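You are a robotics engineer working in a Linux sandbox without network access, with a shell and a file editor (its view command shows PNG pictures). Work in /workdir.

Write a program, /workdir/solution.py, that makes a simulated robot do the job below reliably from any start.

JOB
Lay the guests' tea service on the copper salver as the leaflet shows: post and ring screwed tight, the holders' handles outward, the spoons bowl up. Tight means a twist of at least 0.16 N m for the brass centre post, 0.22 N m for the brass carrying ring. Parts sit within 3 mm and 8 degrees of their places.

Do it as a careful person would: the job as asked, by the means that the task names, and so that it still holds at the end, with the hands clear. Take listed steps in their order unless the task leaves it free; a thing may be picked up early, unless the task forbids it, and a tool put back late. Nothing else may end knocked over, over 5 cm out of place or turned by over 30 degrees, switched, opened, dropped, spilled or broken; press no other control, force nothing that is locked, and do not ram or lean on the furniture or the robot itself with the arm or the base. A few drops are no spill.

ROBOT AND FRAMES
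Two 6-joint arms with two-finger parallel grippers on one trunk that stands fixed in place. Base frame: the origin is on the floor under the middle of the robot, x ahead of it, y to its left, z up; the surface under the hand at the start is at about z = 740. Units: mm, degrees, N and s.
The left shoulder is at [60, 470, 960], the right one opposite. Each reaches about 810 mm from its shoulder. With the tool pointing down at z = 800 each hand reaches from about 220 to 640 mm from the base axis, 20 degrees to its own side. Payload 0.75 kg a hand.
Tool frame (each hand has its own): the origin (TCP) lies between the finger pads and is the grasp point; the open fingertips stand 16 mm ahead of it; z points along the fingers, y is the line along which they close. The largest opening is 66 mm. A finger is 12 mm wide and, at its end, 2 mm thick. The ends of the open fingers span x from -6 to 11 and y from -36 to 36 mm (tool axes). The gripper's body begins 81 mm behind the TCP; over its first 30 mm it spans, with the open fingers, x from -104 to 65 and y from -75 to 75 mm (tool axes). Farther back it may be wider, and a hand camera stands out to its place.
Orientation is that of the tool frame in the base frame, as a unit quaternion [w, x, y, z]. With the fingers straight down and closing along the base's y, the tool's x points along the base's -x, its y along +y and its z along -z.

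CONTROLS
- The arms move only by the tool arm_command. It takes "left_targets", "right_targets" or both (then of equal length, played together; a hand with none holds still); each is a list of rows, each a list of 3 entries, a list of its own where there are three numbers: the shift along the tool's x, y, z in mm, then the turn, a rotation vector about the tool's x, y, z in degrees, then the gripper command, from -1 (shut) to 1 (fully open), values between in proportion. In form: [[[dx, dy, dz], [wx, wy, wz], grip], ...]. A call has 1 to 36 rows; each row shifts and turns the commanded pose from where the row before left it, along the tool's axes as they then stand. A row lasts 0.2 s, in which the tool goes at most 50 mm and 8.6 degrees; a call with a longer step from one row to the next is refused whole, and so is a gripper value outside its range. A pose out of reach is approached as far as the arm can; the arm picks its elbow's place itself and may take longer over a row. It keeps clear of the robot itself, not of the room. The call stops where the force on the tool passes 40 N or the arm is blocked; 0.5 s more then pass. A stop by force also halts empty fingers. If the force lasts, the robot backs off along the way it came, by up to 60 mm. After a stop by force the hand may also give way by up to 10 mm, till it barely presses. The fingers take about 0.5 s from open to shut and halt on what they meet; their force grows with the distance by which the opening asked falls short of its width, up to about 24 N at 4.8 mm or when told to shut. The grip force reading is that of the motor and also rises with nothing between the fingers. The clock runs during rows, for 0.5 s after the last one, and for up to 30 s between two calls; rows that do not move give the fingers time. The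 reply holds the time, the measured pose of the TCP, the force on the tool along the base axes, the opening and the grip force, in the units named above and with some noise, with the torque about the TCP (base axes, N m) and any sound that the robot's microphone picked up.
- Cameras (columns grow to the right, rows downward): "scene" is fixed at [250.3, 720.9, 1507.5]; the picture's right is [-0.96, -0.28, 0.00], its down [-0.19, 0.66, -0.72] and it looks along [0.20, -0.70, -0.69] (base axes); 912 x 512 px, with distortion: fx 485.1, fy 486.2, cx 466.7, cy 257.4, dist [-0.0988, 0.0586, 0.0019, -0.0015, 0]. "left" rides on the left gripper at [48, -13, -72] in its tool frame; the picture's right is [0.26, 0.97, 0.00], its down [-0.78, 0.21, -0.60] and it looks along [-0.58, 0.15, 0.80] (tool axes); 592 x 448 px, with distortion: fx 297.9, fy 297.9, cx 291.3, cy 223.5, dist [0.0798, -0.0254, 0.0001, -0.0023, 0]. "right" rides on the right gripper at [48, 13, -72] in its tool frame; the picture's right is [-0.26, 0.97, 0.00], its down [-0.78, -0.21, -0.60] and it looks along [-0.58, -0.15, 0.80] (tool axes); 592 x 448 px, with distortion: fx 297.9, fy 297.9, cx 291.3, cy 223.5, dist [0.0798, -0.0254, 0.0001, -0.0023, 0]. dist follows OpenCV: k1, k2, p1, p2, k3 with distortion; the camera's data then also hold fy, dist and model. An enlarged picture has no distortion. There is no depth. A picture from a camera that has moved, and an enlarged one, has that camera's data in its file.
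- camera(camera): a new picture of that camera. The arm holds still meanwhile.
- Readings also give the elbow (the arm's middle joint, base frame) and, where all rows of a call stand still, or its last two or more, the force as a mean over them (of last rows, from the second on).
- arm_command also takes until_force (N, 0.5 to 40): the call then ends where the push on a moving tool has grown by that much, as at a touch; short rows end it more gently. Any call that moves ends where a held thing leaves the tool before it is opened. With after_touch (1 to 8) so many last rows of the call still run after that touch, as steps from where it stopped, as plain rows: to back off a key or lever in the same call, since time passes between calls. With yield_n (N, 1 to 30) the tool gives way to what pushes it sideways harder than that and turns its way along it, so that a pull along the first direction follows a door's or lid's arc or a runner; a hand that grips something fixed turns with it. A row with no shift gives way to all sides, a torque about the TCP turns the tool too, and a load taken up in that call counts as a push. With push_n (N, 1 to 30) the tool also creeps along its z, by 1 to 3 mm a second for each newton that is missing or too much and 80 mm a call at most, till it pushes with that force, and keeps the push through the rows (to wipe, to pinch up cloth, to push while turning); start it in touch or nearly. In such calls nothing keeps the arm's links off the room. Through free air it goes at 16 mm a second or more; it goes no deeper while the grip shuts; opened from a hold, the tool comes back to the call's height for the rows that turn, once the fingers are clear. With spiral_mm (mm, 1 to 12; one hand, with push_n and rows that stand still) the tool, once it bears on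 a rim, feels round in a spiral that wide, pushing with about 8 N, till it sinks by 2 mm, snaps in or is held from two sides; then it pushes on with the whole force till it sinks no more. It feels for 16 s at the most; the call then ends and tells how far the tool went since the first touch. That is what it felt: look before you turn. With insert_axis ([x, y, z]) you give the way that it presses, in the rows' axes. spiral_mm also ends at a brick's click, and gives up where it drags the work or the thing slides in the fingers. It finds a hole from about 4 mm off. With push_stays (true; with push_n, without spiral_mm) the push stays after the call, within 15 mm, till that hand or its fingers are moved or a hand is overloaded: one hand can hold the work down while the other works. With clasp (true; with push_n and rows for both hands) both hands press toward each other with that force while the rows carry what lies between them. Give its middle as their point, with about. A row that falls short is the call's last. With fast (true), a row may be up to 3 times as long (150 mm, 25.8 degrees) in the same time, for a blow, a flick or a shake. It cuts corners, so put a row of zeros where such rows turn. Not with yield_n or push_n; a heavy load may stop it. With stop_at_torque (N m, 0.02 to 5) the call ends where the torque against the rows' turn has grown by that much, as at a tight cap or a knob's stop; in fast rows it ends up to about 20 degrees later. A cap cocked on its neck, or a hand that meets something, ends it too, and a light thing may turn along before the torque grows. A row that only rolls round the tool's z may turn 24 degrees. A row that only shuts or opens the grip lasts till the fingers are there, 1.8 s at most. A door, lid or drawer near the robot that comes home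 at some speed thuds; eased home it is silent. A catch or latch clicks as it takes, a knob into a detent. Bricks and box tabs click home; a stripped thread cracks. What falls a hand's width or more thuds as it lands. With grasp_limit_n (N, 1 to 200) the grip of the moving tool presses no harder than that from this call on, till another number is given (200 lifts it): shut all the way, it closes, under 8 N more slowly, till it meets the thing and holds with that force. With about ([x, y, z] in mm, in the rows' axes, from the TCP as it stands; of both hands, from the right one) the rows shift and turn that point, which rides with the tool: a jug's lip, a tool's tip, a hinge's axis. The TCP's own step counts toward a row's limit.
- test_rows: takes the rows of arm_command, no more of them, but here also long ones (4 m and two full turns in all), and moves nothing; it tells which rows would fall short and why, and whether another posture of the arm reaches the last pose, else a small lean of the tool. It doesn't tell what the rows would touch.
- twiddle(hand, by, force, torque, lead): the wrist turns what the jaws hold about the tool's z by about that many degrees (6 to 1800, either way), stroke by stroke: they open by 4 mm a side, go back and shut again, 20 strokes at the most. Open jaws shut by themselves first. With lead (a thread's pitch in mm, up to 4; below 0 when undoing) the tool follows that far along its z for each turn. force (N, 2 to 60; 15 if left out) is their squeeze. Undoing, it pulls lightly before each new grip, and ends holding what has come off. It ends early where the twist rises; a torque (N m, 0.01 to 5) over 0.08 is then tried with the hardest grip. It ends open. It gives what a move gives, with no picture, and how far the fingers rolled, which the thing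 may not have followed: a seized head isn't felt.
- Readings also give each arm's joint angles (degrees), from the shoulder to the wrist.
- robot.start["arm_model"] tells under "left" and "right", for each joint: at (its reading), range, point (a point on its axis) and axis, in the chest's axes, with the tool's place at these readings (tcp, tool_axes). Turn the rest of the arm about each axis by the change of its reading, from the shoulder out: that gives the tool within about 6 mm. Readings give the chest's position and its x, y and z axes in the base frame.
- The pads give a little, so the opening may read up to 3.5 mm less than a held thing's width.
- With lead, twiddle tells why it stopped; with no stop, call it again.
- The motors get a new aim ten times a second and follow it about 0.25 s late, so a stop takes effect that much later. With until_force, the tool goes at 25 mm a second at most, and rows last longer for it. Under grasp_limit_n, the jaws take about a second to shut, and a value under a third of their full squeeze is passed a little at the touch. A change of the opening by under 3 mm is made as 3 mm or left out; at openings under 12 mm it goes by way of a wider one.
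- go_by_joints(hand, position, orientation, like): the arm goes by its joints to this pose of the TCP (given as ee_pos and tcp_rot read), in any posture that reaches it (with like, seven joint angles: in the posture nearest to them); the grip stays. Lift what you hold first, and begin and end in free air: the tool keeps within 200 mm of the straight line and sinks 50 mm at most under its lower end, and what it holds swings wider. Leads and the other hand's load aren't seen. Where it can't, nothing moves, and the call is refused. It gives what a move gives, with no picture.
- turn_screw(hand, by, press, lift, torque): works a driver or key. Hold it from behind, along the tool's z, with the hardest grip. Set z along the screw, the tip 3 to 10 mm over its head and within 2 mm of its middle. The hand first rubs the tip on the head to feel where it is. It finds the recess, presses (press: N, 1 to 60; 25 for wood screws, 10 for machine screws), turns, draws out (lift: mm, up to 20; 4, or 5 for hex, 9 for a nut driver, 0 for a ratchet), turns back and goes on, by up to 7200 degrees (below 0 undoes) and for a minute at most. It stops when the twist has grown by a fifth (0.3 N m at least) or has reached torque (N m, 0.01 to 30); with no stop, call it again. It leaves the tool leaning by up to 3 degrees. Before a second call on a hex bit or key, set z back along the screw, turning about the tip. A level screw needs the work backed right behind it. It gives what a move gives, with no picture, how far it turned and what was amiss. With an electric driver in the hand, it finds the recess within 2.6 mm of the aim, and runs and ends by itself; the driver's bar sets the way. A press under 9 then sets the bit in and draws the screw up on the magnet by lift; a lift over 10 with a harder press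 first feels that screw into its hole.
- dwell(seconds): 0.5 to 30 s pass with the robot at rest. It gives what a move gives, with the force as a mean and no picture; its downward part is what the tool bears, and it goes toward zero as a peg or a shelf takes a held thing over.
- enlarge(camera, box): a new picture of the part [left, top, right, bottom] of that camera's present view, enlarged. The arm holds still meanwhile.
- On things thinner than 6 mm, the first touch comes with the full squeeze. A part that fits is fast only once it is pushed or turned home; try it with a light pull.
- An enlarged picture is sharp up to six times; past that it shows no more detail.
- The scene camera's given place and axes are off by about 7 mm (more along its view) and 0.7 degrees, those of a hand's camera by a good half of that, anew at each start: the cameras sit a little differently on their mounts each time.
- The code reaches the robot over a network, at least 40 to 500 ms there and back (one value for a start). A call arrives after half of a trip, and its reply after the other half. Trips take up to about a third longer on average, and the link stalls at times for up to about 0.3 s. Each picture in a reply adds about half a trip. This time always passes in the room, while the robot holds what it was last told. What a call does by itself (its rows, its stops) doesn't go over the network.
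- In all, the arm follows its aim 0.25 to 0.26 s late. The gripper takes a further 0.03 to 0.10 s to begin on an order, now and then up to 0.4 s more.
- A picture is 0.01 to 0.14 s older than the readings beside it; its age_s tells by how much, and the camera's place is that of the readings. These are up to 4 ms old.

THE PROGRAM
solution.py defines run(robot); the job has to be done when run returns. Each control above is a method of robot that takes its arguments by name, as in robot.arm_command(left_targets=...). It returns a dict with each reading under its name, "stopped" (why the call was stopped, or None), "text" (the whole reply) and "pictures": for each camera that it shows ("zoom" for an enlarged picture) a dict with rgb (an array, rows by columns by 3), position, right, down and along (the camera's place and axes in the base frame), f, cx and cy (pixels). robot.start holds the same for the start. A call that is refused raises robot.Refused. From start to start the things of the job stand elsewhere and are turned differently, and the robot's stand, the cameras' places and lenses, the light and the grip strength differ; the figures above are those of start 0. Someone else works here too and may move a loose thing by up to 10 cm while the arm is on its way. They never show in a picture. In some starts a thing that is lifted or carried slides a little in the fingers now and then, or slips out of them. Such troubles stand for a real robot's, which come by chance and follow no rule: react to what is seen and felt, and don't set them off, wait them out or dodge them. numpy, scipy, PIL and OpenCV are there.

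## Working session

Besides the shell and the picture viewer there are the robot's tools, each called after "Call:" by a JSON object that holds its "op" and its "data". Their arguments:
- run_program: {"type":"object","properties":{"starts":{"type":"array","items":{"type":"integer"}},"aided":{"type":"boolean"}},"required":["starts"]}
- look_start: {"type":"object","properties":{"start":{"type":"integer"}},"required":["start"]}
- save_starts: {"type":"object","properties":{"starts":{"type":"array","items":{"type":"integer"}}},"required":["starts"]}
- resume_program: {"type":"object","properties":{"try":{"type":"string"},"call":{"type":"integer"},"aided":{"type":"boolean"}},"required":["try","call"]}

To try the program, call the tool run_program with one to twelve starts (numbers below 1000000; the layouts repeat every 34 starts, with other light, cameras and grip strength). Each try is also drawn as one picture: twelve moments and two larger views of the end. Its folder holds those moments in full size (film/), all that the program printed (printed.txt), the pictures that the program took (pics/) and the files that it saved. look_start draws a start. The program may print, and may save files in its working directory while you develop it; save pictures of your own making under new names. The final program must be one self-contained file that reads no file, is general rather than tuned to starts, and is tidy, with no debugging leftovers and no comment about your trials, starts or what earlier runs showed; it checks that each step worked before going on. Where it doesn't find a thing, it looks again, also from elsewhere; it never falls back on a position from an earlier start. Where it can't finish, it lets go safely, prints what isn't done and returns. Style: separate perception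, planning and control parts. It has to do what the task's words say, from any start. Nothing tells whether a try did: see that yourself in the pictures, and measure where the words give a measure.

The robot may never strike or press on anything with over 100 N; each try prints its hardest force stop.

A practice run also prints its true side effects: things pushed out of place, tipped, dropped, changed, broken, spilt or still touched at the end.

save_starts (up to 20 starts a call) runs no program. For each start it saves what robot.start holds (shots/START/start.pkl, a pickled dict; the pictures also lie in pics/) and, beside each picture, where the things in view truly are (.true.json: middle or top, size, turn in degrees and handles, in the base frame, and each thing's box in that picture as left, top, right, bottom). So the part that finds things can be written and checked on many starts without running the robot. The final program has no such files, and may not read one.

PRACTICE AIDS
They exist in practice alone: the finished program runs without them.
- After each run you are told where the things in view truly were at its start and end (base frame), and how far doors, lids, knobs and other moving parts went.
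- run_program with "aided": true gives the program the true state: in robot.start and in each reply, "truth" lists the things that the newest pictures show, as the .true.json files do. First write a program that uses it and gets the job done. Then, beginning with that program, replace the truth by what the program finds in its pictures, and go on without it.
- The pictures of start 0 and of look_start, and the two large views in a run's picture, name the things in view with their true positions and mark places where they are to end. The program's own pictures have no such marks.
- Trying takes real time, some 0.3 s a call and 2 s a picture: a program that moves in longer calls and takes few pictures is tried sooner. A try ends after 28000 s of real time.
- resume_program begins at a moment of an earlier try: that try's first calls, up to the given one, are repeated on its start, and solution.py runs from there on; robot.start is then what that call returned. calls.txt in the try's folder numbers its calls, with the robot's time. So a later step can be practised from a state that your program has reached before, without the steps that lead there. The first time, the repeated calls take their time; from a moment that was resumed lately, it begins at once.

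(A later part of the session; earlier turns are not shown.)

```bash
cd /workdir; cat src/e_control.py
```

```text
# ======================================================================================================================
# Control
# ======================================================================================================================

ROW_TIME, MOST_ROWS = 0.2, 36
BRISK, STEADY, SLOW = 190.0, 70.0, 22.0     # speeds of the tool in mm/s; a turn counts by the arc at TURN_RADIUS
TURN_RADIUS = 300.0
TCP = np.zeros(3)


class Setback(Exception):
    """A step has not gone as planned."""


class Arm:
    """One arm, whose soft joints sag under their load and come to rest anywhere in a band about their aim.

    The aim therefore leads each joint by the edge of that band in its direction of travel. `reading` and `aim` are in
    the motors' terms, `joints` and `tool` in those of the room.
    """

    SAG = np.array([0, 0.15, 0.118, 0.65, 0.3, 0]) * DEG            # for each N m of load
    PLAY = np.array([0.15, 0.17, 0.33, 0.15, 0.18, 0.17]) * DEG     # half the band without a load
    DRAG = np.array([0, 0.085, 0, 0, 0, 0]) * DEG                   # what each N m of load adds to that
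    STIR = 0.025 * DEG          # the least change of a joint that is asked for
    JERK = 0.35 * DEG           # the wrist's joints can't make smaller steps than this

    def __init__(self, robot, hand, calibration):
        self.robot, self.hand, self.calibration = robot, hand, calibration
        self.signs = np.where([True, False, False, True, False, True], -SIDE[hand], 1)
        self.aim, self.command, self.trim, self.opening = None, None, np.eye(4), FULL_OPENING
        self.note(robot.start)

    def note(self, reply):
        """Takes the readings of a reply. The joint angles are coarse, so the tool's pose is used to refine them."""
        self.readings = {key[len(self.hand) + 1:]: value for key, value in reply.items() if key.startswith(self.hand)}
        self.gap, self.stopped = self.readings["finger_gap"], reply["stopped"]
        coarse = np.array(self.readings["joint angles"])[[0, 1, 3, 4, 5, 6]] * DEG * self.signs
        tool = tool_pose(self.hand, coarse)
        spin = Rotation.from_quat(np.roll(self.readings["tcp_rot"], -1)) * Rotation.from_matrix(tool[:3, :3]).inv()
        weights = 1 / np.r_[np.full(3, 0.12), np.full(3, 0.06 * DEG), np.full(6, 0.03 * DEG)]
        rates = np.vstack([jacobian(self.hand, coarse, tool[:3, 3]), np.eye(6)]) * weights[:, None]
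        errors = np.r_[self.readings["ee_pos"] - tool[:3, 3], spin.as_rotvec(), np.zeros(6)] * weights
        self.reading = coarse + np.linalg.lstsq(rates, errors, rcond=None)[0]

    @property
    def joints(self):
        return self.reading + self.calibration.joint_errors(self.hand, self.reading)

    @property
    def tool(self):
        return self.trim @ tool_pose(self.hand, self.joints)

    def call(self, control, **arguments):
        try:
            return getattr(self.robot, control)(**arguments)
        except self.robot.Refused as refusal:
            self.aim = None
            raise Setback(f"the {self.hand} arm refused: {refusal}") from refusal

    def picture(self):
        picture = self.call("enlarge", camera=self.hand, box=[0, 0, 592, 448])["pictures"]["zoom"]
        return View(self.hand, picture, self.reading, self.gap)

    def agree_with(self, view):
        """Takes the view's word for where the tool is, as long as the arm stays near."""
        self.trim = view.tool @ inverse(tool_pose(self.hand, self.joints))

    def anchor(self):
        """Makes the aim known again, by an absolute move to where the arm stands."""
        aim = self.aim_for(self.reading)
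        pose = tool_pose(self.hand, aim)
        self.note(self.call("go_by_joints", hand=self.hand, position=pose[:3, 3].tolist(), like=self.readings["joint angles"],
                            orientation=np.roll(Rotation.from_matrix(pose[:3, :3]).as_quat(), 1).tolist()))
        self.aim, self.command = aim, pose

    def send(self, aims):
        """Commands the joint angles, a row for each. The robot takes rounded rows, so each makes up for the last."""
        if self.aim is None:
            self.anchor()
        for first in range(0, len(aims), MOST_ROWS):
            part, rows = np.array(aims[first:first + MOST_ROWS]), []
            for pose in tool_pose(self.hand, part):
                step = to_step(inverse(self.command) @ pose)
                rows.append([step[:3].round(1).tolist(), (step[3:] / DEG).round(2).tolist(),
                             float(2 * self.opening / FULL_OPENING - 1)])
                self.command = self.command @ to_pose(np.r_[rows[-1][0], np.multiply(rows[-1][1], DEG)])
            self.note(self.call("arm_command", **{f"{self.hand}_targets": rows}))
            self.aim = None if self.stopped else part[-1]
            if self.stopped:
                raise Setback(f"the {self.hand} arm was stopped: {self.stopped}")

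    def aim_for(self, reading, lead=0.0):
        """The aim at which the joints stand at the reading: in the middle of their bands, or so many half bands on."""
        torques = weight_torques(self.hand, reading)
        return reading - self.SAG * torques + lead * (self.PLAY + self.DRAG * np.abs(torques))

    def follow(self, way, speed, pressing=False, urge=1.0):
        """Moves along a way of joint angles, easing in and out; `urge` scales the lead of the aims.

        Unless it is pressing on something, the arm ends with its aims in the middle of their bands, where the joints
        don't creep.
        """
        way = np.vstack([self.joints, way])
        tools = tool_pose(self.hand, way)
        steps = to_step(inverse(tools[:-1]) @ tools[1:])
        travel = np.r_[0, np.cumsum(np.maximum(norm(steps[:, :3]), TURN_RADIUS * norm(steps[:, 3:])))]
        ramp = 3 if travel[-1] > 4 * speed * ROW_TIME else 1
        count = int(travel[-1] / (speed * ROW_TIME)) + ramp
        pace = np.minimum(np.minimum(np.arange(count), np.arange(count)[::-1]) + 1, ramp)
        way = np.column_stack([np.interp(travel[-1] * np.cumsum(pace) / pace.sum(), travel, joint) for joint in way.T])
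        reached, headings, aims = self.reading, np.zeros(6), []
        for goal in way - self.calibration.joint_errors(self.hand, way - self.joints + self.reading):
            moving = np.abs(goal - reached) > self.STIR
            headings, reached = np.where(moving, np.sign(goal - reached), headings), np.where(moving, goal, reached)
            aims.append(self.aim_for(reached, urge * headings))
        self.send(aims if pressing else aims + [aims[-1], self.aim_for(reached)])

    def way_along(self, tools, point=TCP, stiffness=JERK):
        """Joint angles that take a point of the tool along with the poses.

        A joint of the wrist that would move less than `stiffness` stays, and the arm makes up for it.
        """
        tools = inverse(self.trim) @ tools
        way = np.unwrap(np.vstack([self.joints, joints_for(self.hand, within_reach(self.hand, tools, point)[0])]), axis=0)[1:]
        if not np.isfinite(way).all():
            raise Setback(f"the {self.hand} arm can't reach")
        still = 3 + np.flatnonzero(np.abs(way - self.joints).max(0)[3:] < stiffness)
        way[:, still] = self.joints[still]
        for joints, goal in zip(way, carry(tools, point)):
            for _ in range(2):
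                at = carry(tool_pose(self.hand, joints), point)
                joints[:3] += np.linalg.solve(jacobian(self.hand, joints, at)[:3, :3], goal - at)
        return way

    def slide(self, tool, speed=STEADY, point=TCP, stiffness=JERK, pressing=False):
        """Moves straight to a pose of the tool."""
        count = int(norm(tool[:3, 3] - self.tool[:3, 3]) / 4) + 3
        self.follow(self.way_along(between(self.tool, tool, count)[1:], point, stiffness), speed, pressing)

    def settle(self, tool, point=TCP, tolerances=(0.7, 1.2, 0.7)):
        """Brings a point of the tool to its place by the waist, shoulder and elbow, each to within its tolerance.

        The shoulder moves on its own, as it shakes the other joints loose.
        """
        urge, asked = np.ones(6), np.zeros(6)
        for _ in range(10):
            change = self.way_along(tool[None], point, np.inf)[0] - self.joints
            levers = norm(jacobian(self.hand, self.joints, carry(self.tool, point))[:3, :3].T)
            due = np.abs(change[:3]) * levers > tolerances
            if not due.any():
                return
            urge += np.clip(0.5 * change * np.sign(asked) / (self.aim_for(self.reading, 1) - self.aim_for(self.reading)), -0.2, 0.2)
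            asked = change * np.r_[[0, 1, 0] if due[1] else due, 0, 0, 0]
            self.follow(self.joints + asked, SLOW, urge=urge)

    def dip(self, tool, point, beyond):
        """Lowers a point of the tool onto its place, and `beyond` it, by the shoulder alone, which is the truest way."""
        self.settle(tool, point, (0.35, np.inf, 0.45))
        goal = self.joints
        goal[1] = (self.way_along(tool[None], point, np.inf)[0, 1]
                   + beyond / norm((carry(tool, point) - SHOULDER[self.hand])[:2]))
        self.follow(goal, SLOW, pressing=True)

    def twist(self, axis, angle, press):
        """Turns the tool clockwise about the upright through a point, pressing `press` down. Returns the torque."""
        spins = np.linspace(0, -angle, int(angle / (8 * DEG)) + 2)[1:]
        tools = shift(z=-press) @ turned_about(axis, spins[:, None] * UP) @ self.tool
        self.follow(self.way_along(tools, stiffness=2 * DEG), BRISK, pressing=True)
        return self.readings["torque"][2]

    def roll(self, angle):
        """Rolls the free hand about its own axis."""
        rolls = np.linspace(0, angle, int(abs(angle) / (22 * DEG)) + 2)[1:]
        self.send(self.aim_for(self.reading) + np.outer(rolls, np.eye(6)[5]))

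    def relax(self):
        """Stops pressing on whatever the hand touches."""
        self.send([self.aim_for(self.reading)])

    def set_opening(self, opening):
        self.opening = opening
        self.send([self.aim_for(self.reading) if self.aim is None else self.aim])
```

```bash
cd /workdir; cat src/f_job.py
```

```text
# ======================================================================================================================
# The job
# ======================================================================================================================

SEARCH_AREA = np.array([[-200.0, -445.0], [262.0, 485.0]])      # in the mat's frame
TORQUE_MARGIN = 0.18        # N m over what is asked, as the reading includes the wrist's friction
MOST_TURNS = 9 * 2 * np.pi  # twice what a thread takes
PRESS = 2.5                 # how far the aim passes a thing's seat as it is set down
MOST_TRIES = 10             # for each place


def alike(one, other, distance, angle):
    step = to_step(inverse(one) @ other)
    return norm(step[:3]) < distance and norm(step[3:]) < angle


def pointing_down(hand, x, y, z):
    return joints_for(hand, shift(x, y, z) @ turn(Y, np.pi))


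class Job:
    """One arm works at a time, while the other waits aside.

    `held` is the thing in the working hand and `grasp` the way it is held, or is about to be. `traces` are the spots
    where things were lost that haven't been looked for yet.
    """

    def __init__(self, robot):
        self.world = World()
        self.arms = {hand: Arm(robot, hand, self.world.calibration) for hand in SIDE}
        self.arm, self.held, self.grasp = self.arms["right"], None, None
        self.traces, self.penalties = [], {}

    @property
    def in_hand(self):
        return inverse(self.grasp.pose)

    # Moving

    def clutter(self):
        """What the arm has to keep clear of; a missing thing may stand anywhere."""
        missing = [kind for kind in KINDS if len(self.world.of_kind(kind)) + bool(self.held and self.held.kind is kind) < kind.count]
        return Clutter(self.world, unseen=max([MAT_Z + kind.height for kind in missing], default=0.0))

    def reach(self, tool):
        return joints_for(self.arm.hand, within_reach(self.arm.hand, tool)[0])

    def go(self, joints):
        """Takes the working arm, with what it holds, over everything to the joint angles."""
        arm = self.arm
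        load = carry(self.in_hand, self.held.kind.skin) if self.held else np.zeros((0, 3))
        legs = plan_route(self.clutter(), arm.hand, arm.joints, joints, max(arm.gap, arm.opening), load)
        if legs is None:
            raise Setback(f"the {arm.hand} arm finds no free way")
        arm.trim = np.eye(4)
        for leg, speed in zip(legs, (BRISK, BRISK, STEADY)):
            if np.ptp(leg, axis=0).max() > 0.3 * DEG:
                arm.follow(leg, speed)

    def park(self):
        self.go(pointing_down(self.arm.hand, 300, 600 * SIDE[self.arm.hand], 1060))

    def use(self, hand):
        if self.arm is not self.arms[hand]:
            self.park()
            self.arm = self.arms[hand]

    # Looking

    def look(self):
        """A view from where the hand stands, which also tells where the hand and the salver truly are."""
        view = self.arm.picture()
        for doubt in (0, 8, 30):
            self.world.calibration.loosen_salver(doubt)
            if (self.world.locate(view, self.held and (self.held.kind, self.in_hand))
                    or view.sees(carry(inverse(view.camera) @ self.world.calibration.salver(), SALVER_SKIN[::20])).mean() < 0.25):
                break
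        self.arm.agree_with(view)
        return view

    def find_salver(self):
        """Calibrates each hand's camera on its fingers, and its arm on the salver."""
        for hand, lanes in (("left", (170, 280, 60, 220)), ("right", (-60, 30, -150, -10))):
            self.use(hand)
            mounted, views = False, 0
            for i, lane in enumerate(2 * lanes):
                self.go(pointing_down(hand, 260 + 50 * (i // 4), lane, 1010))
                view = self.arm.picture()
                mounted = mounted or self.world.calibration.fit_mount(view)
                if mounted and self.world.locate(view):
                    self.world.views.append(view)
                    views += 1
                if views == 2:
                    break
            else:
                raise Setback("the salver isn't to be seen")
            self.scan(*SEARCH_AREA, 1.4, [hand])

    def scan(self, low, high, looks, hands=None):
        """Takes views of a region of the mat's frame, till they show each spot about so many times."""
        x, y = grid(*np.linspace(low, high, 32).T)
        for hand in hands or sorted(SIDE, key=lambda hand: hand != self.arm.hand):
            for _ in range(8):
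                spots = carry(self.world.calibration.mat(), np.column_stack([x, y, 0 * x]))
                needs = np.clip(looks + 0 * x - sum(coverage(view.hand, view.camera, spots) for view in self.world.views), 0, 1)
                needs *= (spots[:, 1] * SIDE[hand] > 30 * SIDE[hand] - 20) * (spots[:, 0] > 180)
                needs *= np.where(self.world.beyond_mat(spots).max(1) < 30, 1, 0.5)
                if needs.sum() < 0.03 * len(spots):
                    break
                joints, gain = plan_look(self.clutter(), hand, self.arms[hand].joints, spots, needs, self.world.views)
                if gain < 0.015 * len(spots):
                    break
                self.use(hand)
                self.arm.opening = FULL_OPENING
                self.go(joints)
                self.world.views.append(self.look())

    def search(self):
        """Looks for what is missing: about the spots where it was lost, then everywhere, more and more closely."""
        spots = [carry(inverse(self.world.calibration.mat()), trace)[:2] for trace in self.traces]
        stages = [(spot - reach, spot + reach, looks, True) for reach, looks in ((80, 1.4), (150, 2.2)) for spot in spots]
        stages += [(*SEARCH_AREA, looks, bool(spots) or looks > 3) for looks in (1.4, 2.6, 3.8)]
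        for low, high, looks, anyhow in stages:
            if self.world.missing():
                self.scan(low, high, looks)
                recognise(self.world, low, high, anyhow)
        self.traces = []

    def lose(self, things):
        """Strikes off things that aren't where they were thought to be."""
        for thing in things:
            self.world.things.remove(thing)
            self.traces.append(thing.middle)
        if things:
            self.world.views.clear()
            raise Setback(f"the {things[0].kind.name} isn't where it was")

    def sight(self, thing):
        """Looks at a thing from where the hand stands, corrects its pose, and checks its neighbours."""
        view = self.look()
        self.lose(vanished(self.world, view) if measure(self.world, [view], thing) else [thing])

    def measure_held(self):
        """Looks how the thing sits in the hand."""
        in_hand = fit_held(self.world, self.look(), self.held.kind, self.in_hand) if self.arm.gap > 1 else None
        if in_hand is not None:
            self.grasp = self.grasp.shifted_to(inverse(in_hand))
        elif not max(self.grasp.width - 5, 1) < self.arm.gap < self.grasp.width + 2:
            raise Setback(f"the {self.held.kind.name} isn't between the fingers")

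    # Handling

    def grip_for(self, plan, near=None):
        """Chooses the grasp for a plan, and returns the tool's pose for it."""
        penalty = self.penalties.get((plan.thing, plan.hand), 0)
        grip = plan_grip(self.world, plan, penalty, near)
        if grip is None:
            raise Setback(f"there is no grip on the {plan.thing.kind.name}")
        plan.grasp = grasps_of(plan.thing.kind)[grip[0]]
        return grip[1]

    def approach(self, plan):
        """Brings the open fingers to just before the plan's thing, looking at it on the way; returns the tool's goal."""
        self.use(plan.hand)
        arm, thing = self.arm, plan.thing
        tool = self.grip_for(plan)
        for _ in range(3):
            arm.opening = max(plan.grasp.opening, 40)
            self.go(self.reach(tool @ shift(z=-plan.grasp.back)))
            self.sight(thing)
            tool = self.grip_for(plan, tool)
            if alike(arm.tool, tool @ shift(z=-plan.grasp.back), 14, 14 * DEG):
                break
        else:
            raise Setback(f"the hand doesn't come to rest before the {thing.kind.name}")
        self.grasp, arm.opening = plan.grasp, plan.grasp.opening
        arm.slide(tool @ shift(z=8 - self.grasp.back))
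        arm.slide(tool @ shift(z=-self.grasp.depth - 4))
        level = self.grasp.pose[2, 3] * UP
        before = carry(thing.pose, level)
        self.sight(thing)
        tool = shift(*carry(thing.pose, level) - before) @ tool
        arm.settle(tool @ shift(z=-self.grasp.depth - 4), tolerances=(1, 4, 1.5))
        return tool

    def close_on(self, thing, tool):
        """Takes hold of the thing with the tool at a pose."""
        arm = self.arm
        arm.slide(tool, SLOW)
        arm.settle(tool)
        arm.set_opening(0)
        miss = inverse(tool) @ arm.tool
        miss[1, 3] = 0
        self.held, self.grasp = thing, self.grasp.shifted_to(self.grasp.pose @ miss)
        self.world.things.remove(thing)
        self.world.views.clear()
        if not max(self.grasp.width - 5.5, 1) < arm.gap < self.grasp.width + 3:
            self.let_go()
            raise Setback(f"the fingers didn't close on the {thing.kind.name}")

    def bring(self, places):
        """Carries the held thing to hover over the first of the places that it can go in; returns that and the pose."""
        arm, tool = self.arm, None
        for _ in range(6):
            self.measure_held()
            release = plan_release(self.clutter(), arm.hand, self.grasp, places(), tool)
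            if release is None:
                raise Setback(f"there is no way to put the {self.held.kind.name} down")
            place, pose = release
            tool, foot = pose @ self.grasp.pose, self.in_hand[:3, 3]
            hover = within_reach(arm.hand, shift(z=place.depth + HOVER) @ tool, foot)[0]
            if alike(arm.tool, hover, 7, 4 * DEG):
                return place, pose
            if alike(arm.tool, hover, 18, 15 * DEG):
                arm.slide(hover, point=foot)
            else:
                self.go(self.reach(hover))
        raise Setback(f"the {self.held.kind.name} doesn't come to rest over its place")

    def lower(self, place, pose):
        """Lowers the held thing into its place, step by step. Returns by how much it stays too high."""
        arm, foot, tool = self.arm, self.in_hand[:3, 3], pose @ self.grasp.pose

        def height():
            return carry(arm.tool, foot)[2] - pose[2, 3]

        entry = shift(z=max(place.depth - 1, 0)) @ tool
        poised = arm.way_along(entry[None], foot)[0]
        poised[1] -= 8 / norm((carry(entry, foot) - SHOULDER[arm.hand])[:2])
        arm.follow(poised, SLOW)
        goal = max(place.depth - 6, -PRESS)
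        arm.dip(entry, foot, max(place.depth - 1, 0) - goal)
        stalls = 0
        while stalls < 2 and (goal > -PRESS or height() > 1.5):
            stalls = stalls + 1 if height() > goal + 3.5 else 0
            goal = max(goal if stalls else height() - 10, -PRESS)
            arm.slide(shift(z=goal) @ tool, SLOW, foot, 2 * DEG, pressing=True)
        return height()

    def put(self, places):
        """Sets the held thing into the first of the places that it can go in, feeling about if it catches on the rim."""
        for nudge in ((0, 0), (0, 0), (1.3, 0), (0, 1.3), (-1.3, 0), (0, -1.3)):
            place, pose = self.bring(places)
            height = self.lower(place, shift(*nudge) @ pose)
            self.world.calibration.loosen_salver(1.5)
            if height < 3 + THREAD_DEPTH * place.threaded:
                self.held.place = place.name
                return
            self.arm.slide(shift(z=place.depth + HOVER - height) @ self.arm.tool)
        raise Setback(f"the {self.held.kind.name} doesn't go in")

    def screw(self):
        """Screws the held thing home, pressing down so that the salver doesn't turn along."""
        arm, thing, turned, torques = self.arm, self.held, 0.0, [0.0, 0.0]
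        while min(torques[-2:]) < TIGHT[thing.kind] + TORQUE_MARGIN:
            if turned > MOST_TURNS:
                raise Setback(f"the {thing.kind.name} doesn't get tight")
            if arm.reading[5] > JOINT_HIGH[5] - 8 * DEG:
                self.regrip()
            step = min(JOINT_HIGH[5] - arm.reading[5], (5 if torques[-1] > 0.17 else 22) * DEG)
            torques.append(arm.twist(carry(arm.tool, self.in_hand[:3, 3]), step, 4.0))
            turned += step
        thing.tight = True

    def regrip(self):
        """Lets go of a thing on its thread, winds the wrist back and takes hold again."""
        arm, thing = self.arm, self.held
        self.let_go(FULL_OPENING - 10)
        arm.roll(-(thing.kind.period or arm.reading[5] - JOINT_LOW[5]))
        self.world.calibration.loosen_salver(1.5)
        self.sight(thing)
        seat = shift(*self.world.calibration.salver()[:2, 3], thing.pose[2, 3])
        spins = yaw_of(thing.pose) + (np.array([0, np.pi]) if thing.kind.period else circle(360))
        grasps = grasps_of(thing.kind)
        self.grasp = grasps[np.argmax(np.where(grasps.coaxial, tilt_of(grasps.pose), 0))]
        tools = seat @ turn(Z, spins) @ self.grasp.pose
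        self.close_on(thing, tools[norm(to_step(inverse(arm.tool) @ tools)[:, 3:]).argmin()])

    def let_go(self, opening=None):
        """Opens the fingers on the held thing, which is then thought to be where it was."""
        arm, thing = self.arm, self.held
        arm.relax()
        thing.pose, self.held = arm.tool @ self.in_hand, None
        self.world.things.append(thing)
        arm.set_opening(opening or self.grasp.opening)

    def withdraw(self):
        """Draws the open fingers back from a thing."""
        grasp, self.grasp = self.grasp, None
        self.arm.slide(self.arm.tool @ shift(z=-grasp.back))
        self.arm.set_opening(max(grasp.opening, 40))

    def candidates(self, kind, name):
        """The thing that sits in a place, if one does, or else those that may be put there."""
        seated = self.world.at_place(kind, name)
        return [seated] if seated else [thing for thing in self.world.of_kind(kind) if thing.place is None]

    def fill(self, kind, name):
        """One move towards having a thing of the kind sit in the place of that name, and tight if it has a thread."""
        def own_place():
            return next(place for place in places_for(self.world, kind) if place.name == name)

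        def places():
            first = plan.via or own_place()
            if plan.tipping:
                first.allow_tipping()
            return [first] + stopovers(self.world, thing)

        things = self.candidates(kind, name)
        plan = plan_transfer(self.world, things, own_place(), self.penalties) if things else None
        if plan is None:
            self.penalties.clear()
            raise Setback(f"there is no {kind.name} to be had")
        thing, depth = plan.thing, origin_of(self.world, plan.thing).depth
        try:
            self.close_on(thing, self.approach(plan))
            if thing.place is None:
                self.arm.slide(shift(z=depth + HOVER) @ self.arm.tool)
                self.put(places)
            if kind in TIGHT and thing.place is not None:
                self.screw()
            self.let_go()
            self.withdraw()
            self.sight(thing)
        except Setback:
            self.penalties[thing, plan.hand] = self.penalties.get((thing, plan.hand), 0) + plan.misgivings()
            raise
        thing.place = self.world.place_of(thing, 1 if kind in (HOLDER, GLASS, LID, SPOON) else 1.8)

    def recover(self):
        """Frees the working hand after a setback: what it still holds is set down, and it draws back."""
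        arm, thing = self.arm, self.held
        if thing and arm.gap <= 1:
            self.traces.append(carry(arm.tool @ self.in_hand, thing.kind.shape.centre))
            self.held = None
        elif thing:
            if thing.place is None:
                self.put(lambda: stopovers(self.world, thing) + last_resorts(self.world, thing, arm.tool @ self.in_hand))
            self.let_go()
        if self.grasp:
            self.withdraw()

    def inspect(self):
        """Looks the laid salver over from several sides; what is out of place is then due again."""
        self.world.views.clear()
        centre = carry(inverse(self.world.calibration.mat()), self.world.calibration.salver()[:3, 3])[:2]
        self.scan(centre - 100, centre + 100, 2.2)
        for thing in self.world.things:
            if measure(self.world, self.world.views, thing):
                thing.place = self.world.place_of(thing, 1.25 if thing.kind in (HOLDER, GLASS, LID, SPOON) else 2.5)

    def due(self):
        """The kinds and the names of the places that are still to be done, in the leaflet's order."""
        sitting = {(thing.kind, thing.place) for thing in self.world.things if thing.tight or thing.kind not in TIGHT}
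        return [(kind, place.name) for kind in KINDS for place in places_for(self.world, kind) if (kind, place.name) not in sitting]

    def lay(self):
        """Works through the leaflet, and starts a step anew where it goes wrong."""
        tries, inspected = collections.Counter(), False
        while self.due() or not inspected:
            step = (self.due() or [None])[0]
            tries[step] += 1
            if tries[step] > MOST_TRIES:
                return
            try:
                self.recover()
                if self.traces or step and not self.candidates(*step):
                    self.search()
                if step is None:
                    self.inspect()
                elif step in self.due():
                    self.fill(*step)
                inspected = step is None
            except Setback as setback:
                print(f"Setback: {setback}.")

    def finish(self):
        """Leaves the hands empty and clear."""
        for _ in range(3):
            try:
                self.recover()
                self.park()
                return
            except Setback as setback:
                print(f"Setback: {setback}.")


def run(robot):
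    job = Job(robot)
    try:
        job.find_salver()
        job.lay()
    except Setback as setback:
        print(f"Giving up: {setback}.")
    job.finish()
    undone = collections.Counter(kind.name for kind, _ in job.due())
    print("Not done: " + ", ".join(f"{count} x {name}" for name, count in undone.items()) if undone else "The service is laid.")
```

```bash
cd /workdir; cat src/a_geometry.py src/b_models.py
```

```text
"""Lays the tea service on the copper salver, in the order of the leaflet.

The parts of the program: geometry, the models of the things, perception (edge fitting in the hand cameras, which
also calibrates the arms), planning (grasps, set-downs and paths), control (the soft arms) and the job itself.
Lengths are in mm and angles in radians; a pose is a 4 x 4 matrix in the robot's base frame.
"""
import collections
import functools
import itertools

import cv2
import numpy as np
from scipy.spatial import ConvexHull, cKDTree
from scipy.spatial.transform import Rotation

# ======================================================================================================================
# Geometry
# ======================================================================================================================

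DEG = np.pi / 180
X, Y, Z = 0, 1, 2
UP = np.array([0.0, 0.0, 1.0])


def turn(axis, angle):
    """Pose(s) turned about one of the coordinate axes."""
    angle = np.asarray(angle, float)
    i, j = (axis + 1) % 3, (axis + 2) % 3
    pose = np.zeros(angle.shape + (4, 4))
    pose[..., axis, axis] = pose[..., 3, 3] = 1
    pose[..., i, i] = pose[..., j, j] = np.cos(angle)
    pose[..., j, i] = np.sin(angle)
    pose[..., i, j] = -np.sin(angle)
    return pose


def shift(x=0.0, y=0.0, z=0.0):
    """Pose(s) shifted along the coordinate axes."""
    offset = np.stack(np.broadcast_arrays(x, y, z), -1)
    pose = np.tile(np.eye(4), offset.shape[:-1] + (1, 1))
    pose[..., :3, 3] = offset
    return pose


def to_pose(step):
    """Pose(s) from a shift and a rotation vector, six numbers each."""
    step = np.asarray(step, float)
    pose = shift(step[..., 0], step[..., 1], step[..., 2])
    pose[..., :3, :3] = Rotation.from_rotvec(step[..., 3:].reshape(-1, 3)).as_matrix().reshape(step.shape[:-1] + (3, 3))
    return pose


def to_step(pose):
    """The inverse of to_pose."""
    spin = Rotation.from_matrix(pose[..., :3, :3].reshape(-1, 3, 3)).as_rotvec().reshape(pose.shape[:-2] + (3,))
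    return np.concatenate([pose[..., :3, 3], spin], -1)


def inverse(pose):
    back = np.zeros_like(pose)
    back[..., :3, :3] = np.swapaxes(pose[..., :3, :3], -1, -2)
    back[..., :3, 3:] = -back[..., :3, :3] @ pose[..., :3, 3:]
    back[..., 3, 3] = 1
    return back


def carry(pose, points):
    """One point, or rows of points, moved by the pose(s)."""
    points = np.asarray(points)
    if points.ndim == 1:
        return pose[..., :3, :3] @ points + pose[..., :3, 3]
    return points @ np.swapaxes(pose[..., :3, :3], -1, -2) + pose[..., None, :3, 3]


def turned_about(point, spin):
    """The motion(s) that turn by a rotation vector about a point."""
    motion = to_pose(np.concatenate([np.zeros_like(spin), spin], -1))
    motion[..., :3, 3] = point - (motion[..., :3, :3] @ np.asarray(point, float)[..., None])[..., 0]
    return motion


def norm(vectors):
    return np.sqrt(np.sum(np.square(vectors), -1))


def unit(vectors):
    return vectors / (norm(vectors)[..., None] + 1e-12)


def wrap(angle, period=2 * np.pi):
    return (angle + period / 2) % period - period / 2


def tilt_of(pose):
    return np.arccos(np.clip(pose[..., 2, 2], -1, 1))


def yaw_of(pose):
    return np.arctan2(pose[..., 1, 0], pose[..., 0, 0])


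def grid(*ranges):
    """All combinations of the values, as one flat array for each range."""
    return [axis.ravel() for axis in np.meshgrid(*ranges, indexing="ij")]


def circle(count):
    return np.arange(count) * 2 * np.pi / count


def sparse(points, spacing):
    """One of the points from each cell of a grid."""
    return points[np.unique(np.round(points / spacing), axis=0, return_index=True)[1]]


# The arm: waist, shoulder, elbow, forearm roll, wrist pitch, wrist roll.
SIDE = {"left": 1, "right": -1}
SHOULDER = {hand: np.array([60.0, 470.0 * side, 960.0]) for hand, side in SIDE.items()}
ELBOW_OFFSET, UPPER_ARM, FOREARM, HAND_LENGTH = 59.55, 300.0, 300.0, 199.7
UPPER_SPAN, UPPER_CRANK = np.hypot(ELBOW_OFFSET, UPPER_ARM), np.arctan2(ELBOW_OFFSET, UPPER_ARM)
FULL_OPENING, FINGERTIP = 66.0, 16.0
CAMERA_MOUNT = {
    "left": shift(48.3, -12.8, -72.05) @ turn(Z, -104.86 * DEG) @ turn(X, 36.61 * DEG) @ turn(Z, np.pi),
    "right": shift(48.3, 12.8, -72.67) @ turn(Z, -75.14 * DEG) @ turn(X, 36.61 * DEG) @ turn(Z, np.pi),
}


def joint_frames(hand, q):
    """The frames of the six joints and that of the tool."""
    waist = shift(*SHOULDER[hand]) @ turn(Z, q[..., 0])
    shoulder = waist @ turn(Y, q[..., 1])
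    elbow = shoulder @ shift(ELBOW_OFFSET, 0, UPPER_ARM) @ turn(Y, q[..., 2])
    forearm = elbow @ shift(z=FOREARM) @ turn(Z, q[..., 3])
    wrist = forearm @ turn(Y, q[..., 4])
    roll = wrist @ turn(Z, q[..., 5])
    return waist, shoulder, elbow, forearm, wrist, roll, roll @ shift(z=HAND_LENGTH)


def tool_pose(hand, q):
    return joint_frames(hand, q)[-1]


def joint_axes(frames):
    """A point on each joint's axis, and the direction of that axis."""
    points = np.stack([frame[..., :3, 3] for frame in frames[:6]], -2)
    return points, np.stack([frame[..., :3, axis] for frame, axis in zip(frames, (Z, Y, Y, Z, Y, Z))], -2)


def jacobian(hand, q, point):
    """How a point that rides with the tool shifts, and how the tool turns, for each joint's motion."""
    points, axes = joint_axes(joint_frames(hand, q))
    return np.vstack([np.cross(axes, point - points).T, axes.T])


def weight_torques(hand, q):
    """The torque (N m) that the arm's own weight puts on each joint."""
    frames = joint_frames(hand, q)
    points, axes = joint_axes(frames)
    loads = ((0.8, points[..., 1:3, :].mean(-2), 2), (0.8, points[..., 2:4, :].mean(-2), 3),
             (0.9, carry(frames[-1], [-12.0, 0.0, -110.0]), 6))
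    torques = np.zeros(q.shape)
    for mass, centre, joints in loads:
        levers = np.cross(centre[..., None, :] - points, -9.81e-3 * mass * UP)
        torques[..., :joints] += np.sum(levers * axes, -1)[..., :joints]
    return torques


def wrist_of(pose):
    return pose[..., :3, 3] - HAND_LENGTH * pose[..., :3, 2]


def joints_for(hand, pose):
    """The joint angles for the tool pose(s), elbow up; NaN where the arm is too short."""
    reach = wrist_of(pose) - SHOULDER[hand]
    cosine = (np.sum(reach ** 2, -1) - UPPER_SPAN ** 2 - FOREARM ** 2) / (2 * UPPER_SPAN * FOREARM)
    bend = np.arccos(np.where(np.abs(cosine) < 1, cosine, np.nan))
    waist = np.arctan2(reach[..., 1], reach[..., 0])
    shoulder = (np.arctan2(norm(reach[..., :2]), reach[..., 2]) - UPPER_CRANK
                - np.arctan2(FOREARM * np.sin(bend), UPPER_SPAN + FOREARM * cosine))
    return with_wrist(waist, shoulder, bend + UPPER_CRANK, pose)


def with_wrist(waist, shoulder, elbow, pose):
    """All six joint angles, the last three chosen to give the tool the pose's orientation."""
    rest = turn(Y, -shoulder - elbow) @ turn(Z, -waist) @ pose
    return np.stack(np.broadcast_arrays(waist, shoulder, elbow, np.arctan2(rest[..., 1, 2], rest[..., 0, 2]),
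                                        tilt_of(rest), np.arctan2(rest[..., 2, 1], -rest[..., 2, 0])), -1)


# ======================================================================================================================
# Models of the things and of the gripper
# ======================================================================================================================

TABLE_Z, MAT_Z = 740.0, 752.0
MAT_EXTENT = np.array([[-149.0, -359.0], [168.4, 357.4]])      # in the mat's frame, whose origin is under the salver
LEAFLET_FOOT, LEAFLET_SPAN = 198.0, (-260.0, 345.0)            # the strip behind the mat in which the leaflet leans
SALVER_RADIUS, SALVER_FLOOR = 126.0, 4.0
EDGE_SPACING = 1.5


class Piece:
    """A turned piece: its profile (radius, height) runs from below, round the outside, to the top."""

    def __init__(self, profile, place=np.eye(4), solid=True, clarity=1.0, crease=25 * DEG):
        self.profile, self.place = np.array(profile, float), place
        self.solid, self.clarity, self.crease = solid, clarity, crease
        self.steps = np.diff(self.profile, axis=0)
        self.normals = unit(np.column_stack([self.steps[:, 1], -self.steps[:, 0]]))

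    def rims(self):
        """Samples of its circular edges: point, tangent, the normals of both faces, whether sharp, clarity."""
        linear, rows = self.place[:3, :3], []
        for (radius, height), below, above in zip(self.profile[1:-1], self.normals[:-1], self.normals[1:]):
            angle = circle(max(10, int(2 * np.pi * radius * norm(linear[:, 0]) / EDGE_SPACING)))
            out = np.column_stack([np.cos(angle), np.sin(angle), 0 * angle])
            faces = [(out * across + UP * along) @ np.linalg.inv(linear) for across, along in (below, above)]
            sharp = np.full(len(angle), below @ above < np.cos(self.crease))
            rows.append(np.column_stack([carry(self.place, out * radius + UP * height), np.cross(UP, out) @ linear.T,
                                         *faces, sharp, np.full(len(angle), self.clarity)]))
        return rows

    def flanks(self):
        """Samples along its sides, whose outline depends on the view: radius, height, direction, side, clarity."""
        rows = []
        for start, step in zip(self.profile, self.steps):
            count = int(round(norm(step) / EDGE_SPACING)) if abs(step[1]) > 0.01 else 0
            rows += [(*(start + step * (i + 0.5) / count), *step, side, self.clarity)
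                     for i in range(count) for side in (-1, 1)]
        return np.array(rows).reshape(-1, 6)

    def skin(self, spacing):
        points = []
        for start, step in zip(self.profile, self.steps):
            for radius, height in np.linspace(start, start + step, int(norm(step) / spacing) + 1, endpoint=False):
                angle = circle(int(2 * np.pi * radius / spacing) + 2)
                points.append(np.column_stack([radius * np.cos(angle), radius * np.sin(angle), height + 0 * angle]))
        return carry(self.place, np.vstack(points + [[[0, 0, self.profile[-1, 1]]]]))


def rod(start, end, radius):
    """A round bar in the x-z plane."""
    dx, dz = np.subtract(end, start)
    return Piece([(radius, 0), (radius, np.hypot(dx, dz))], shift(start[0], 0, start[1]) @ turn(Y, np.arctan2(dx, dz)))


def line(start, end, faces=(UP, UP), sharp=True, spacing=EDGE_SPACING):
    """Samples of a straight edge, in the form of Piece.rims."""
    start, end = np.array(start, float), np.array(end, float)
    points = np.linspace(start, end, max(2, int(norm(end - start) / spacing)))
    return np.column_stack([points, np.tile([*unit(end - start), *faces[0], *faces[1], sharp, 1], (len(points), 1))])


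class Shape:
    """The edges that a rigid thing shows to a camera, and what it hides from it."""

    def __init__(self, pieces=(), lines=()):
        self.pieces = list(pieces)
        self.rims = np.vstack([rows for piece in self.pieces for rows in piece.rims()] + list(lines))
        self.places = np.array([piece.place for piece in self.pieces]).reshape(-1, 4, 4)
        self.backs = np.linalg.inv(self.places)
        flanks = [np.insert(piece.flanks(), 0, i, 1) for i, piece in enumerate(self.pieces)]
        self.flanks = np.vstack(flanks + [np.zeros((0, 7))])
        self.cones = np.array([(i, *(start - 0.15 * normal), *step) for i, piece in enumerate(self.pieces) if piece.solid
                               for start, step, normal in zip(piece.profile, piece.steps, piece.normals)]).reshape(-1, 5)
        self.centre = (self.rims[:, :3].min(0) + self.rims[:, :3].max(0)) / 2
        self.radius = norm(self.rims[:, :3] - self.centre).max() + 1

    def edges(self, eye, spacing):
        """The edge samples that are seen from the eye, about `spacing` apart: points, tangents, clarity."""
        rims, flanks = (rows[(np.arange(len(rows)) * 0.618034) % 1 < EDGE_SPACING / spacing]
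                        for rows in (self.rims, self.flanks))
        first, second = (np.sum(rims[:, i:i + 3] * (eye - rims[:, :3]), 1) > 0 for i in (6, 9))
        rims = rims[(first != second) | (first & (rims[:, 12] > 0))]
        index = flanks[:, 0].astype(int)
        radius, height, widening, rise, side, clarity = flanks[:, 1:].T
        local = carry(self.backs, eye)[index]
        cosine = (radius + widening / rise * (local[:, 2] - height)) / (norm(local[:, :2]) + 1e-9)
        angle = np.arctan2(local[:, 1], local[:, 0]) + side * np.arccos(np.clip(cosine, -1, 1))
        points, tangents = (np.einsum("nij,nj->ni", self.places[index, :3, :3],
                                      np.column_stack([r * np.cos(angle), r * np.sin(angle), z]))
                            for r, z in ((radius, height), (widening, rise)))
        outline = np.column_stack([points + self.places[index, :3, 3], tangents, clarity])[np.abs(cosine) < 1]
        samples = np.vstack([rims[:, [0, 1, 2, 3, 4, 5, 13]], outline])
        return samples[~self.hides(samples[:, :3], eye)]

    def hides(self, points, eye):
        """Whether the thing stands between the eye and each of the points."""
        rays = points - eye
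        nearest = np.clip(rays @ (self.centre - eye) / np.sum(rays ** 2, 1), 0, 1)
        hidden = norm(eye + nearest[:, None] * rays - self.centre) < self.radius
        if not hidden.any():
            return hidden
        index = self.cones[:, 0].astype(int)
        radius, height, widening, rise = self.cones[:, 1:].T
        rise = np.where(np.abs(rise) < 1e-3, 1e-3, rise)
        ex, ey, ez = carry(self.backs, eye)[index].T
        dx, dy, dz = (rays[hidden] @ self.backs[index, axis, :3].T for axis in (X, Y, Z))
        at_eye, growth = radius + widening / rise * (ez - height), widening / rise * dz
        a, b = dx * dx + dy * dy - growth ** 2 + 1e-12, dx * ex + dy * ey - at_eye * growth
        square = b * b - a * (ex * ex + ey * ey - at_eye ** 2)
        root, end, hit = np.sqrt(np.maximum(square, 0)), 1 - 0.8 / norm(rays[hidden])[:, None], False
        for along in ((-b - root) / a, (-b + root) / a):
            level = (ez + along * dz - height) / rise
            hit = hit | ((square > 0) & (level >= 0) & (level <= 1) & (along > 0) & (along < end)).any(1)
        hidden[hidden] = hit
        return hidden


class Blocks:
    """A body made of convex blocks, each given by its corners."""

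    def __init__(self, blocks):
        self.corners = np.vstack(blocks).astype(float)
        hulls = [ConvexHull(block) for block in blocks]
        self.faces = [np.unique(hull.equations.round(4), axis=0).astype(np.float32) for hull in hulls]
        self.triangles = np.vstack([hull.points[hull.simplices] for hull in hulls])

    def contains(self, points, margin=0.0):
        return np.any([(points @ faces[:, :3].T + faces[:, 3]).max(1) < margin for faces in self.faces], 0)

    def hides(self, points, eye, margin):
        hidden = np.zeros(len(points), bool)
        for faces in self.faces:
            rate = (points - eye) @ faces[:, :3].T
            crossing = (margin - faces[:, :3] @ eye - faces[:, 3]) / np.where(rate == 0, 1e-9, rate)
            enters, leaves = np.where(rate < 0, crossing, 0).max(1), np.where(rate >= 0, crossing, 1).min(1)
            hidden |= np.maximum(enters, 0) < np.minimum(leaves, 1)
        return hidden

    def skin(self, spacing):
        """Points on its surface, the corners among them."""
        points = []
        for triangle in self.triangles:
            count = int(norm(triangle - np.roll(triangle, 1, 0)).max() / spacing * 2) + 2
            a, b = grid(np.arange(count + 1), np.arange(count + 1))
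            points.append(np.column_stack([a, b, count - a - b])[a + b <= count] @ triangle / count)
        points = np.vstack(points)
        return np.vstack([self.corners, sparse(points[~self.contains(points, -0.5)], spacing)])


def box(xs, ys, zs):
    return np.column_stack(grid(xs, ys, zs))


# The finger on the +y side, with y counted from half the opening. Sections: z, least and most x, least and most y.
FINGER_SECTIONS = np.array([(16, -1.6, 8.5, 0.3, 2.3), (-20, -14.2, 16, 3.9, 17.3), (-37, -21, 20, 5.4, 24),
                            (-45, -28, 28, 6, 26), (-55, -29, 29, 7, 26), (-60, -21, 21, 7, 26), (-75, -20, 20, 7, 26)])
FINGER = Blocks([np.vstack([box(row[1:3], row[3:], row[:1]) for row in FINGER_SECTIONS[a:b]])
                 for a, b in ((0, 3), (2, 6), (5, 7))])
FINGER_OUTLINE = [(16, 17.33, -20), (8.46, 2.28, 16), (8.46, 0.57, 16), (-1.54, 0.57, 16), (-20.9, 5.82, -40)]
GRIPPER_BODY = {hand: Blocks([
    box((-18, 18), (-75, 75), (-98, -74)), box((-30, 30), (-75, 75), (-101, -95)), box((-38, 15), (-22, 22), (-135, -88)),
    box((18, 45), (-9 * side, -18 * side), (-89, -81)),
    np.array([(x, y * side, z) for x, z in ((54, -69), (65, -81), (52, -93), (41, -80)) for y in (-4, -24)]),
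    np.array([(x, y, z) for x, z in ((-101, -95), (-111, -117), (-76, -139), (-38, -139), (-38, -116)) for y in (-23, 23)]),
    np.vstack([box((-42, 42), (-20, 20), (-225, -133)), box((-20, 20), (-42, 42), (-225, -133))])])
    for hand, side in SIDE.items()}
FINGER_SKIN, BODY_SKIN = FINGER.skin(5.5), {hand: body.skin(12) for hand, body in GRIPPER_BODY.items()}
FOREARM_SKIN = Piece([(28, -200), (28, 0)]).skin(25)


def on_finger(points, opening):
    """Points of the tool frame, in the frame of the finger on their side."""
    folded = points.copy()
    folded[..., 1] = np.abs(folded[..., 1]) - opening / 2
    return folded


def fingers_hide(points, eye, opening, margin):
    return np.any([FINGER.hides(points * flip - [0, opening / 2, 0], eye * flip - [0, opening / 2, 0], margin)
                   for flip in np.array([[1, 1, 1], [1, -1, 1]])], 0)


def pinch(points, opening):
    """How wide the fingers stand when they have closed on points of the tool's frame, and where their middle is."""
    low, high, face = (np.interp(-points[:, 2], -FINGER_SECTIONS[:, 0], FINGER_SECTIONS[:, i]) for i in (1, 2, 3))
    caught = (points[:, 2] < FINGERTIP) & (points[:, 0] > low) & (points[:, 0] < high) & (np.abs(points[:, 1]) < opening / 2 + face)
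    one, other = (np.max(side * points[caught, 1] - face[caught], initial=-opening) for side in (1, -1))
    return one + other, (one - other) / 2


def fingers_shape(opening):
    outlines = [np.add(FINGER_OUTLINE, [0, opening / 2, 0]) * [1, side, 1] for side in (1, -1)]
    return Shape(lines=[line(a, b, (-UP, -UP)) for outline in outlines for a, b in zip(outline, outline[1:])])


class Site:
    """A place to pinch a thing: the point between the pads, the width, and the ways that the fingers may close.

    `headings` are the directions of the closing line about the thing's axis. `depth` tells how far the fingertips pass
    the point, and `aside` where it lies along the tool's x. `hold` is the cost of an insecure grip, and `swivel` that of
    each radian the tool leans. The grip may come out wider by `slack`, as on a curved wall, and the open fingers have
    `spare` more room than the width.
    """

    def __init__(self, point, width, headings=(0.0,), depth=11.0, hold=0.0, swivel=0.5, aside=3.0, slack=0.0, spare=16.0):
        self.point, self.width, self.headings, self.depth = np.array(point, float), width, headings, depth
        self.hold, self.swivel, self.aside, self.slack = hold, swivel, aside, slack
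        self.opening = min(width + spare, FULL_OPENING)


class Kind:
    """A kind of part. `rests` are its leans when it lies loose, and `period` the turn that maps it onto itself."""

    def __init__(self, name, count, pieces, sites, rests, period=0.0, lines=(), bulk=None):
        self.name, self.count, self.sites, self.rests, self.period = name, count, sites, rests, period
        self.shape = Shape(pieces, lines)
        self.skin, self.fine_skin = (np.vstack([piece.skin(step) for piece in bulk or pieces]) for step in (4.5, 1.8))
        hull = ConvexHull(self.skin)
        self.hull, self.faces = self.skin[hull.vertices], hull.equations[::4]
        self.height = self.skin[:, 2].max()
        self.templates = {}


def make_mat():
    (x0, y0), (x1, y1) = MAT_EXTENT
    corners, lines = np.array([(x0, y0, 0), (x1, y0, 0), (x1, y1, 0), (x0, y1, 0), (x0, y0, 0)]), []
    for a, b in zip(corners, corners[1:]):
        out, down = unit(np.cross(b - a, UP)), (TABLE_Z - MAT_Z) * UP
        lines += [line(a, b, (UP, out), False), line(a + down, b + down, (-UP, out), False)]
    return Shape([Piece([(0, 0), (11, 0), (11, 32), (4.6, 32), (4.6, 2)], place) for place in STANDS], lines)


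def make_salver():
    pieces = [Piece([(0, 0), (119, 0), (126, 14), (122.8, 14), (118, 4), (0, 4)]),
              Piece([(17, 4), (16, 4), (14, 12), (3.9, 12), (3.9, 21), (3, 22), (0, 22)])]
    pieces += [Piece([(25, 0), (24, 0), (24, 7), (21.8, 7), (21, 0)], seat) for seat in SEATS]
    return Shape(pieces + [Piece([(8.4, 0), (7.4, 0), (7.4, 40), (6.1, 40), (5.2, 20)], tube) for tube in TUBES])


def make_holder():
    body = [(0, 0), (20, 0), (20, 9.2), (28, 9.2), (28, 42)]
    bends = [(28, 16.8), (43.8, 18.4), (48.3, 22.7), (48.3, 35.8), (43.8, 40.2), (28, 39.1)]
    handle = [rod(a, b, 2.4) for a, b in zip(bends, bends[1:])]
    walls = [Site([26.7 * np.cos(a), 26.7 * np.sin(a), 37], 2.6, [a, a + np.pi], 6, 1.5, 1.0, slack=3.0, spare=13)
             for a in np.outer([1, -1], [90, 120, 135, 145, 150, 155, 160]).ravel() * DEG]
    return Kind("holder", 4, [Piece(body + [(26.4, 42), (25.5, 40.7), (25.5, 13), (0, 13)])] + handle,
                [Site((0, 0, 31), 56, circle(24)), Site((0, 0, 36), 56, circle(24), 6, 0.4)] + walls, (0, 90, 180), 2 * np.pi,
                bulk=[Piece(body + [(25.4, 42)])] + handle)


def make_glass():
    body = [(0, 0), (17.6, 0), (22.4, 6), (24.5, 17), (20.8, 45.5), (21.2, 55.5), (24.7, 71.6), (28.6, 86)]
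    band = Piece([(27.1, 81.6), (27.5, 81.5), (28.6, 86), (28.2, 86.1), (27.1, 81.6), (27.5, 81.5)], crease=np.pi)
    return Kind("glass", 4, [Piece(body, solid=False, clarity=0.35, crease=np.pi), band],
                [Site((0, 0, 82), 57, depth=12, swivel=1.5), Site((0, 0, 50), 41.5, depth=9, hold=0.7, swivel=0.2)],
                (0, 86, 180), bulk=[Piece(body + [(27, 86)])])


def make_lid():
    profile = [(0, 0), (24, 0), (24, 5.8), (29, 5.8), (29, 7.3), (22.3, 14.2), (13, 18.7), (3.5, 21), (6.5, 25), (6.5, 33),
               (2.5, 37), (0, 37)]
    sites = [Site((0, 0, 29), 13, depth=6), Site((0, 0, 6.6), 58, depth=4, hold=1.5)]
    return Kind("lid", 4, [Piece(profile, crease=33 * DEG)], sites, (0, 131))


def make_post():
    profile = [(0, 0), (13.3, 0), (13.1, 11.6), (7.7, 11.6), (5.7, 19), (5.7, 66), (13.8, 66), (13.8, 80), (3.8, 80),
               (3.8, 123), (3, 124), (0, 124)]
    return Kind("post", 1, [Piece(profile)], [Site((0, 0, 73), 27.6, aside=0)], (0, 90))


def make_ring():
    angle = np.arange(14) * np.pi / 6
    hoop = Piece(np.column_stack([16.8 + 3.3 * np.cos(angle), 3.3 * np.sin(angle)]), shift(z=33) @ turn(X, np.pi / 2),
                 crease=np.pi)
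    sites = [Site((0, 0, 49.8), 6.6, FLAT, 10, aside=1, spare=24)] + [
        Site((0, 0, 33), 40.2, (0, np.pi), depth, hold, aside=aside)
        for depth, hold, aside in ((12, 0.3, 3.5), (20, 0.7, 3.5), (3, 1.3, 3.5), (3, 1.3, 6))]
    return Kind("ring", 1, [Piece([(4, 2), (5.2, 0), (11, 0), (9, 12), (5, 16), (0, 16)]), hoop], sites, (0, 99), np.pi)


def make_dish():
    outside, tube = [(0, 0), (26, 0), (34, 7), (38, 22)], [(9, 1.2), (9, 34), (4.2, 34), (4.2, 1)]
    return Kind("dish", 1, [Piece(outside + [(36.7, 22), (33, 7.8), (25.7, 1.2)] + tube, crease=38 * DEG)],
                [Site((0, 0, 27), 18, depth=8)], (0, 158))


def make_spoon():
    angle = np.linspace(-np.pi / 2, np.pi / 2, 11)
    bowl = Piece(np.column_stack([9.4 * np.cos(angle), 89.6 + 15.4 * np.sin(angle)]), np.diag([1, 0.25, 1, 1]), crease=np.pi)
    stem = [(4, 0), (4.5, 28), (2.2, 76)]
    lines = [line((sx * r0, sy * 1.1, z0), (sx * r1, sy * 1.1, z1), ((sx, 0, 0), (0, sy, 0)), False)
             for (r0, z0), (r1, z1) in zip(stem, stem[1:]) for sx in (1, -1) for sy in (1, -1)]
    sites = [Site((0, 0, 90), 4.8, FLAT, 10, spare=27), Site((0, 0, 92), 4.8, FLAT, 5, 1.0, spare=27),
             Site((0, 0, 90), 19, (0, np.pi), 1, 6.0)]
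    return Kind("spoon", 4, [bowl], sites, (0, 90), np.pi,
                lines, [bowl, Piece(stem, np.diag([1, 0.3, 1, 1]))])


FLAT = (np.pi / 2, -np.pi / 2)      # the headings that pinch a thing in the x-z plane by its faces
STANDS = shift(144.6, -135.0 - 42.0 * np.arange(4))
SEATS = turn(Z, circle(4)) @ shift(80, 0, SALVER_FLOOR)
TUBES = turn(Z, circle(4) + np.pi / 4) @ shift(94, 0, SALVER_FLOOR) @ turn(Z, np.pi / 2)
MAT, SALVER = make_mat(), make_salver()
MAT_SKIN, SALVER_SKIN = (np.vstack([piece.skin(4.5) for piece in shape.pieces]) for shape in (MAT, SALVER))
SALVER_SKIN = SALVER_SKIN[SALVER_SKIN[:, 2] > SALVER_FLOOR + 1]
SPOON_SPIN = 0.0        # the leaflet turns the hollow of each bowl along a radius of the salver
POST, DISH, RING, HOLDER = make_post(), make_dish(), make_ring(), make_holder()
GLASS, LID, SPOON = make_glass(), make_lid(), make_spoon()
# The leaflet: where the things of each kind go in the salver's frame, in the order of its steps.
LAYOUT = {POST: shift(z=[12]), DISH: shift(z=[92]), RING: shift(z=[126]), HOLDER: SEATS, GLASS: SEATS @ shift(z=13),
          LID: SEATS @ shift(z=93.2), SPOON: TUBES}
KINDS = tuple(LAYOUT)
TIGHT = {POST: 0.16, RING: 0.22}        # N m
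THREAD_DEPTH = 5.0                      # from where a thread takes hold to where it is home
HANDLE_EDGES = np.array([(x, y, 40, 1, 0, 0, 1) for x in np.arange(30, 48) for y in (-2.4, 2.4)])
```

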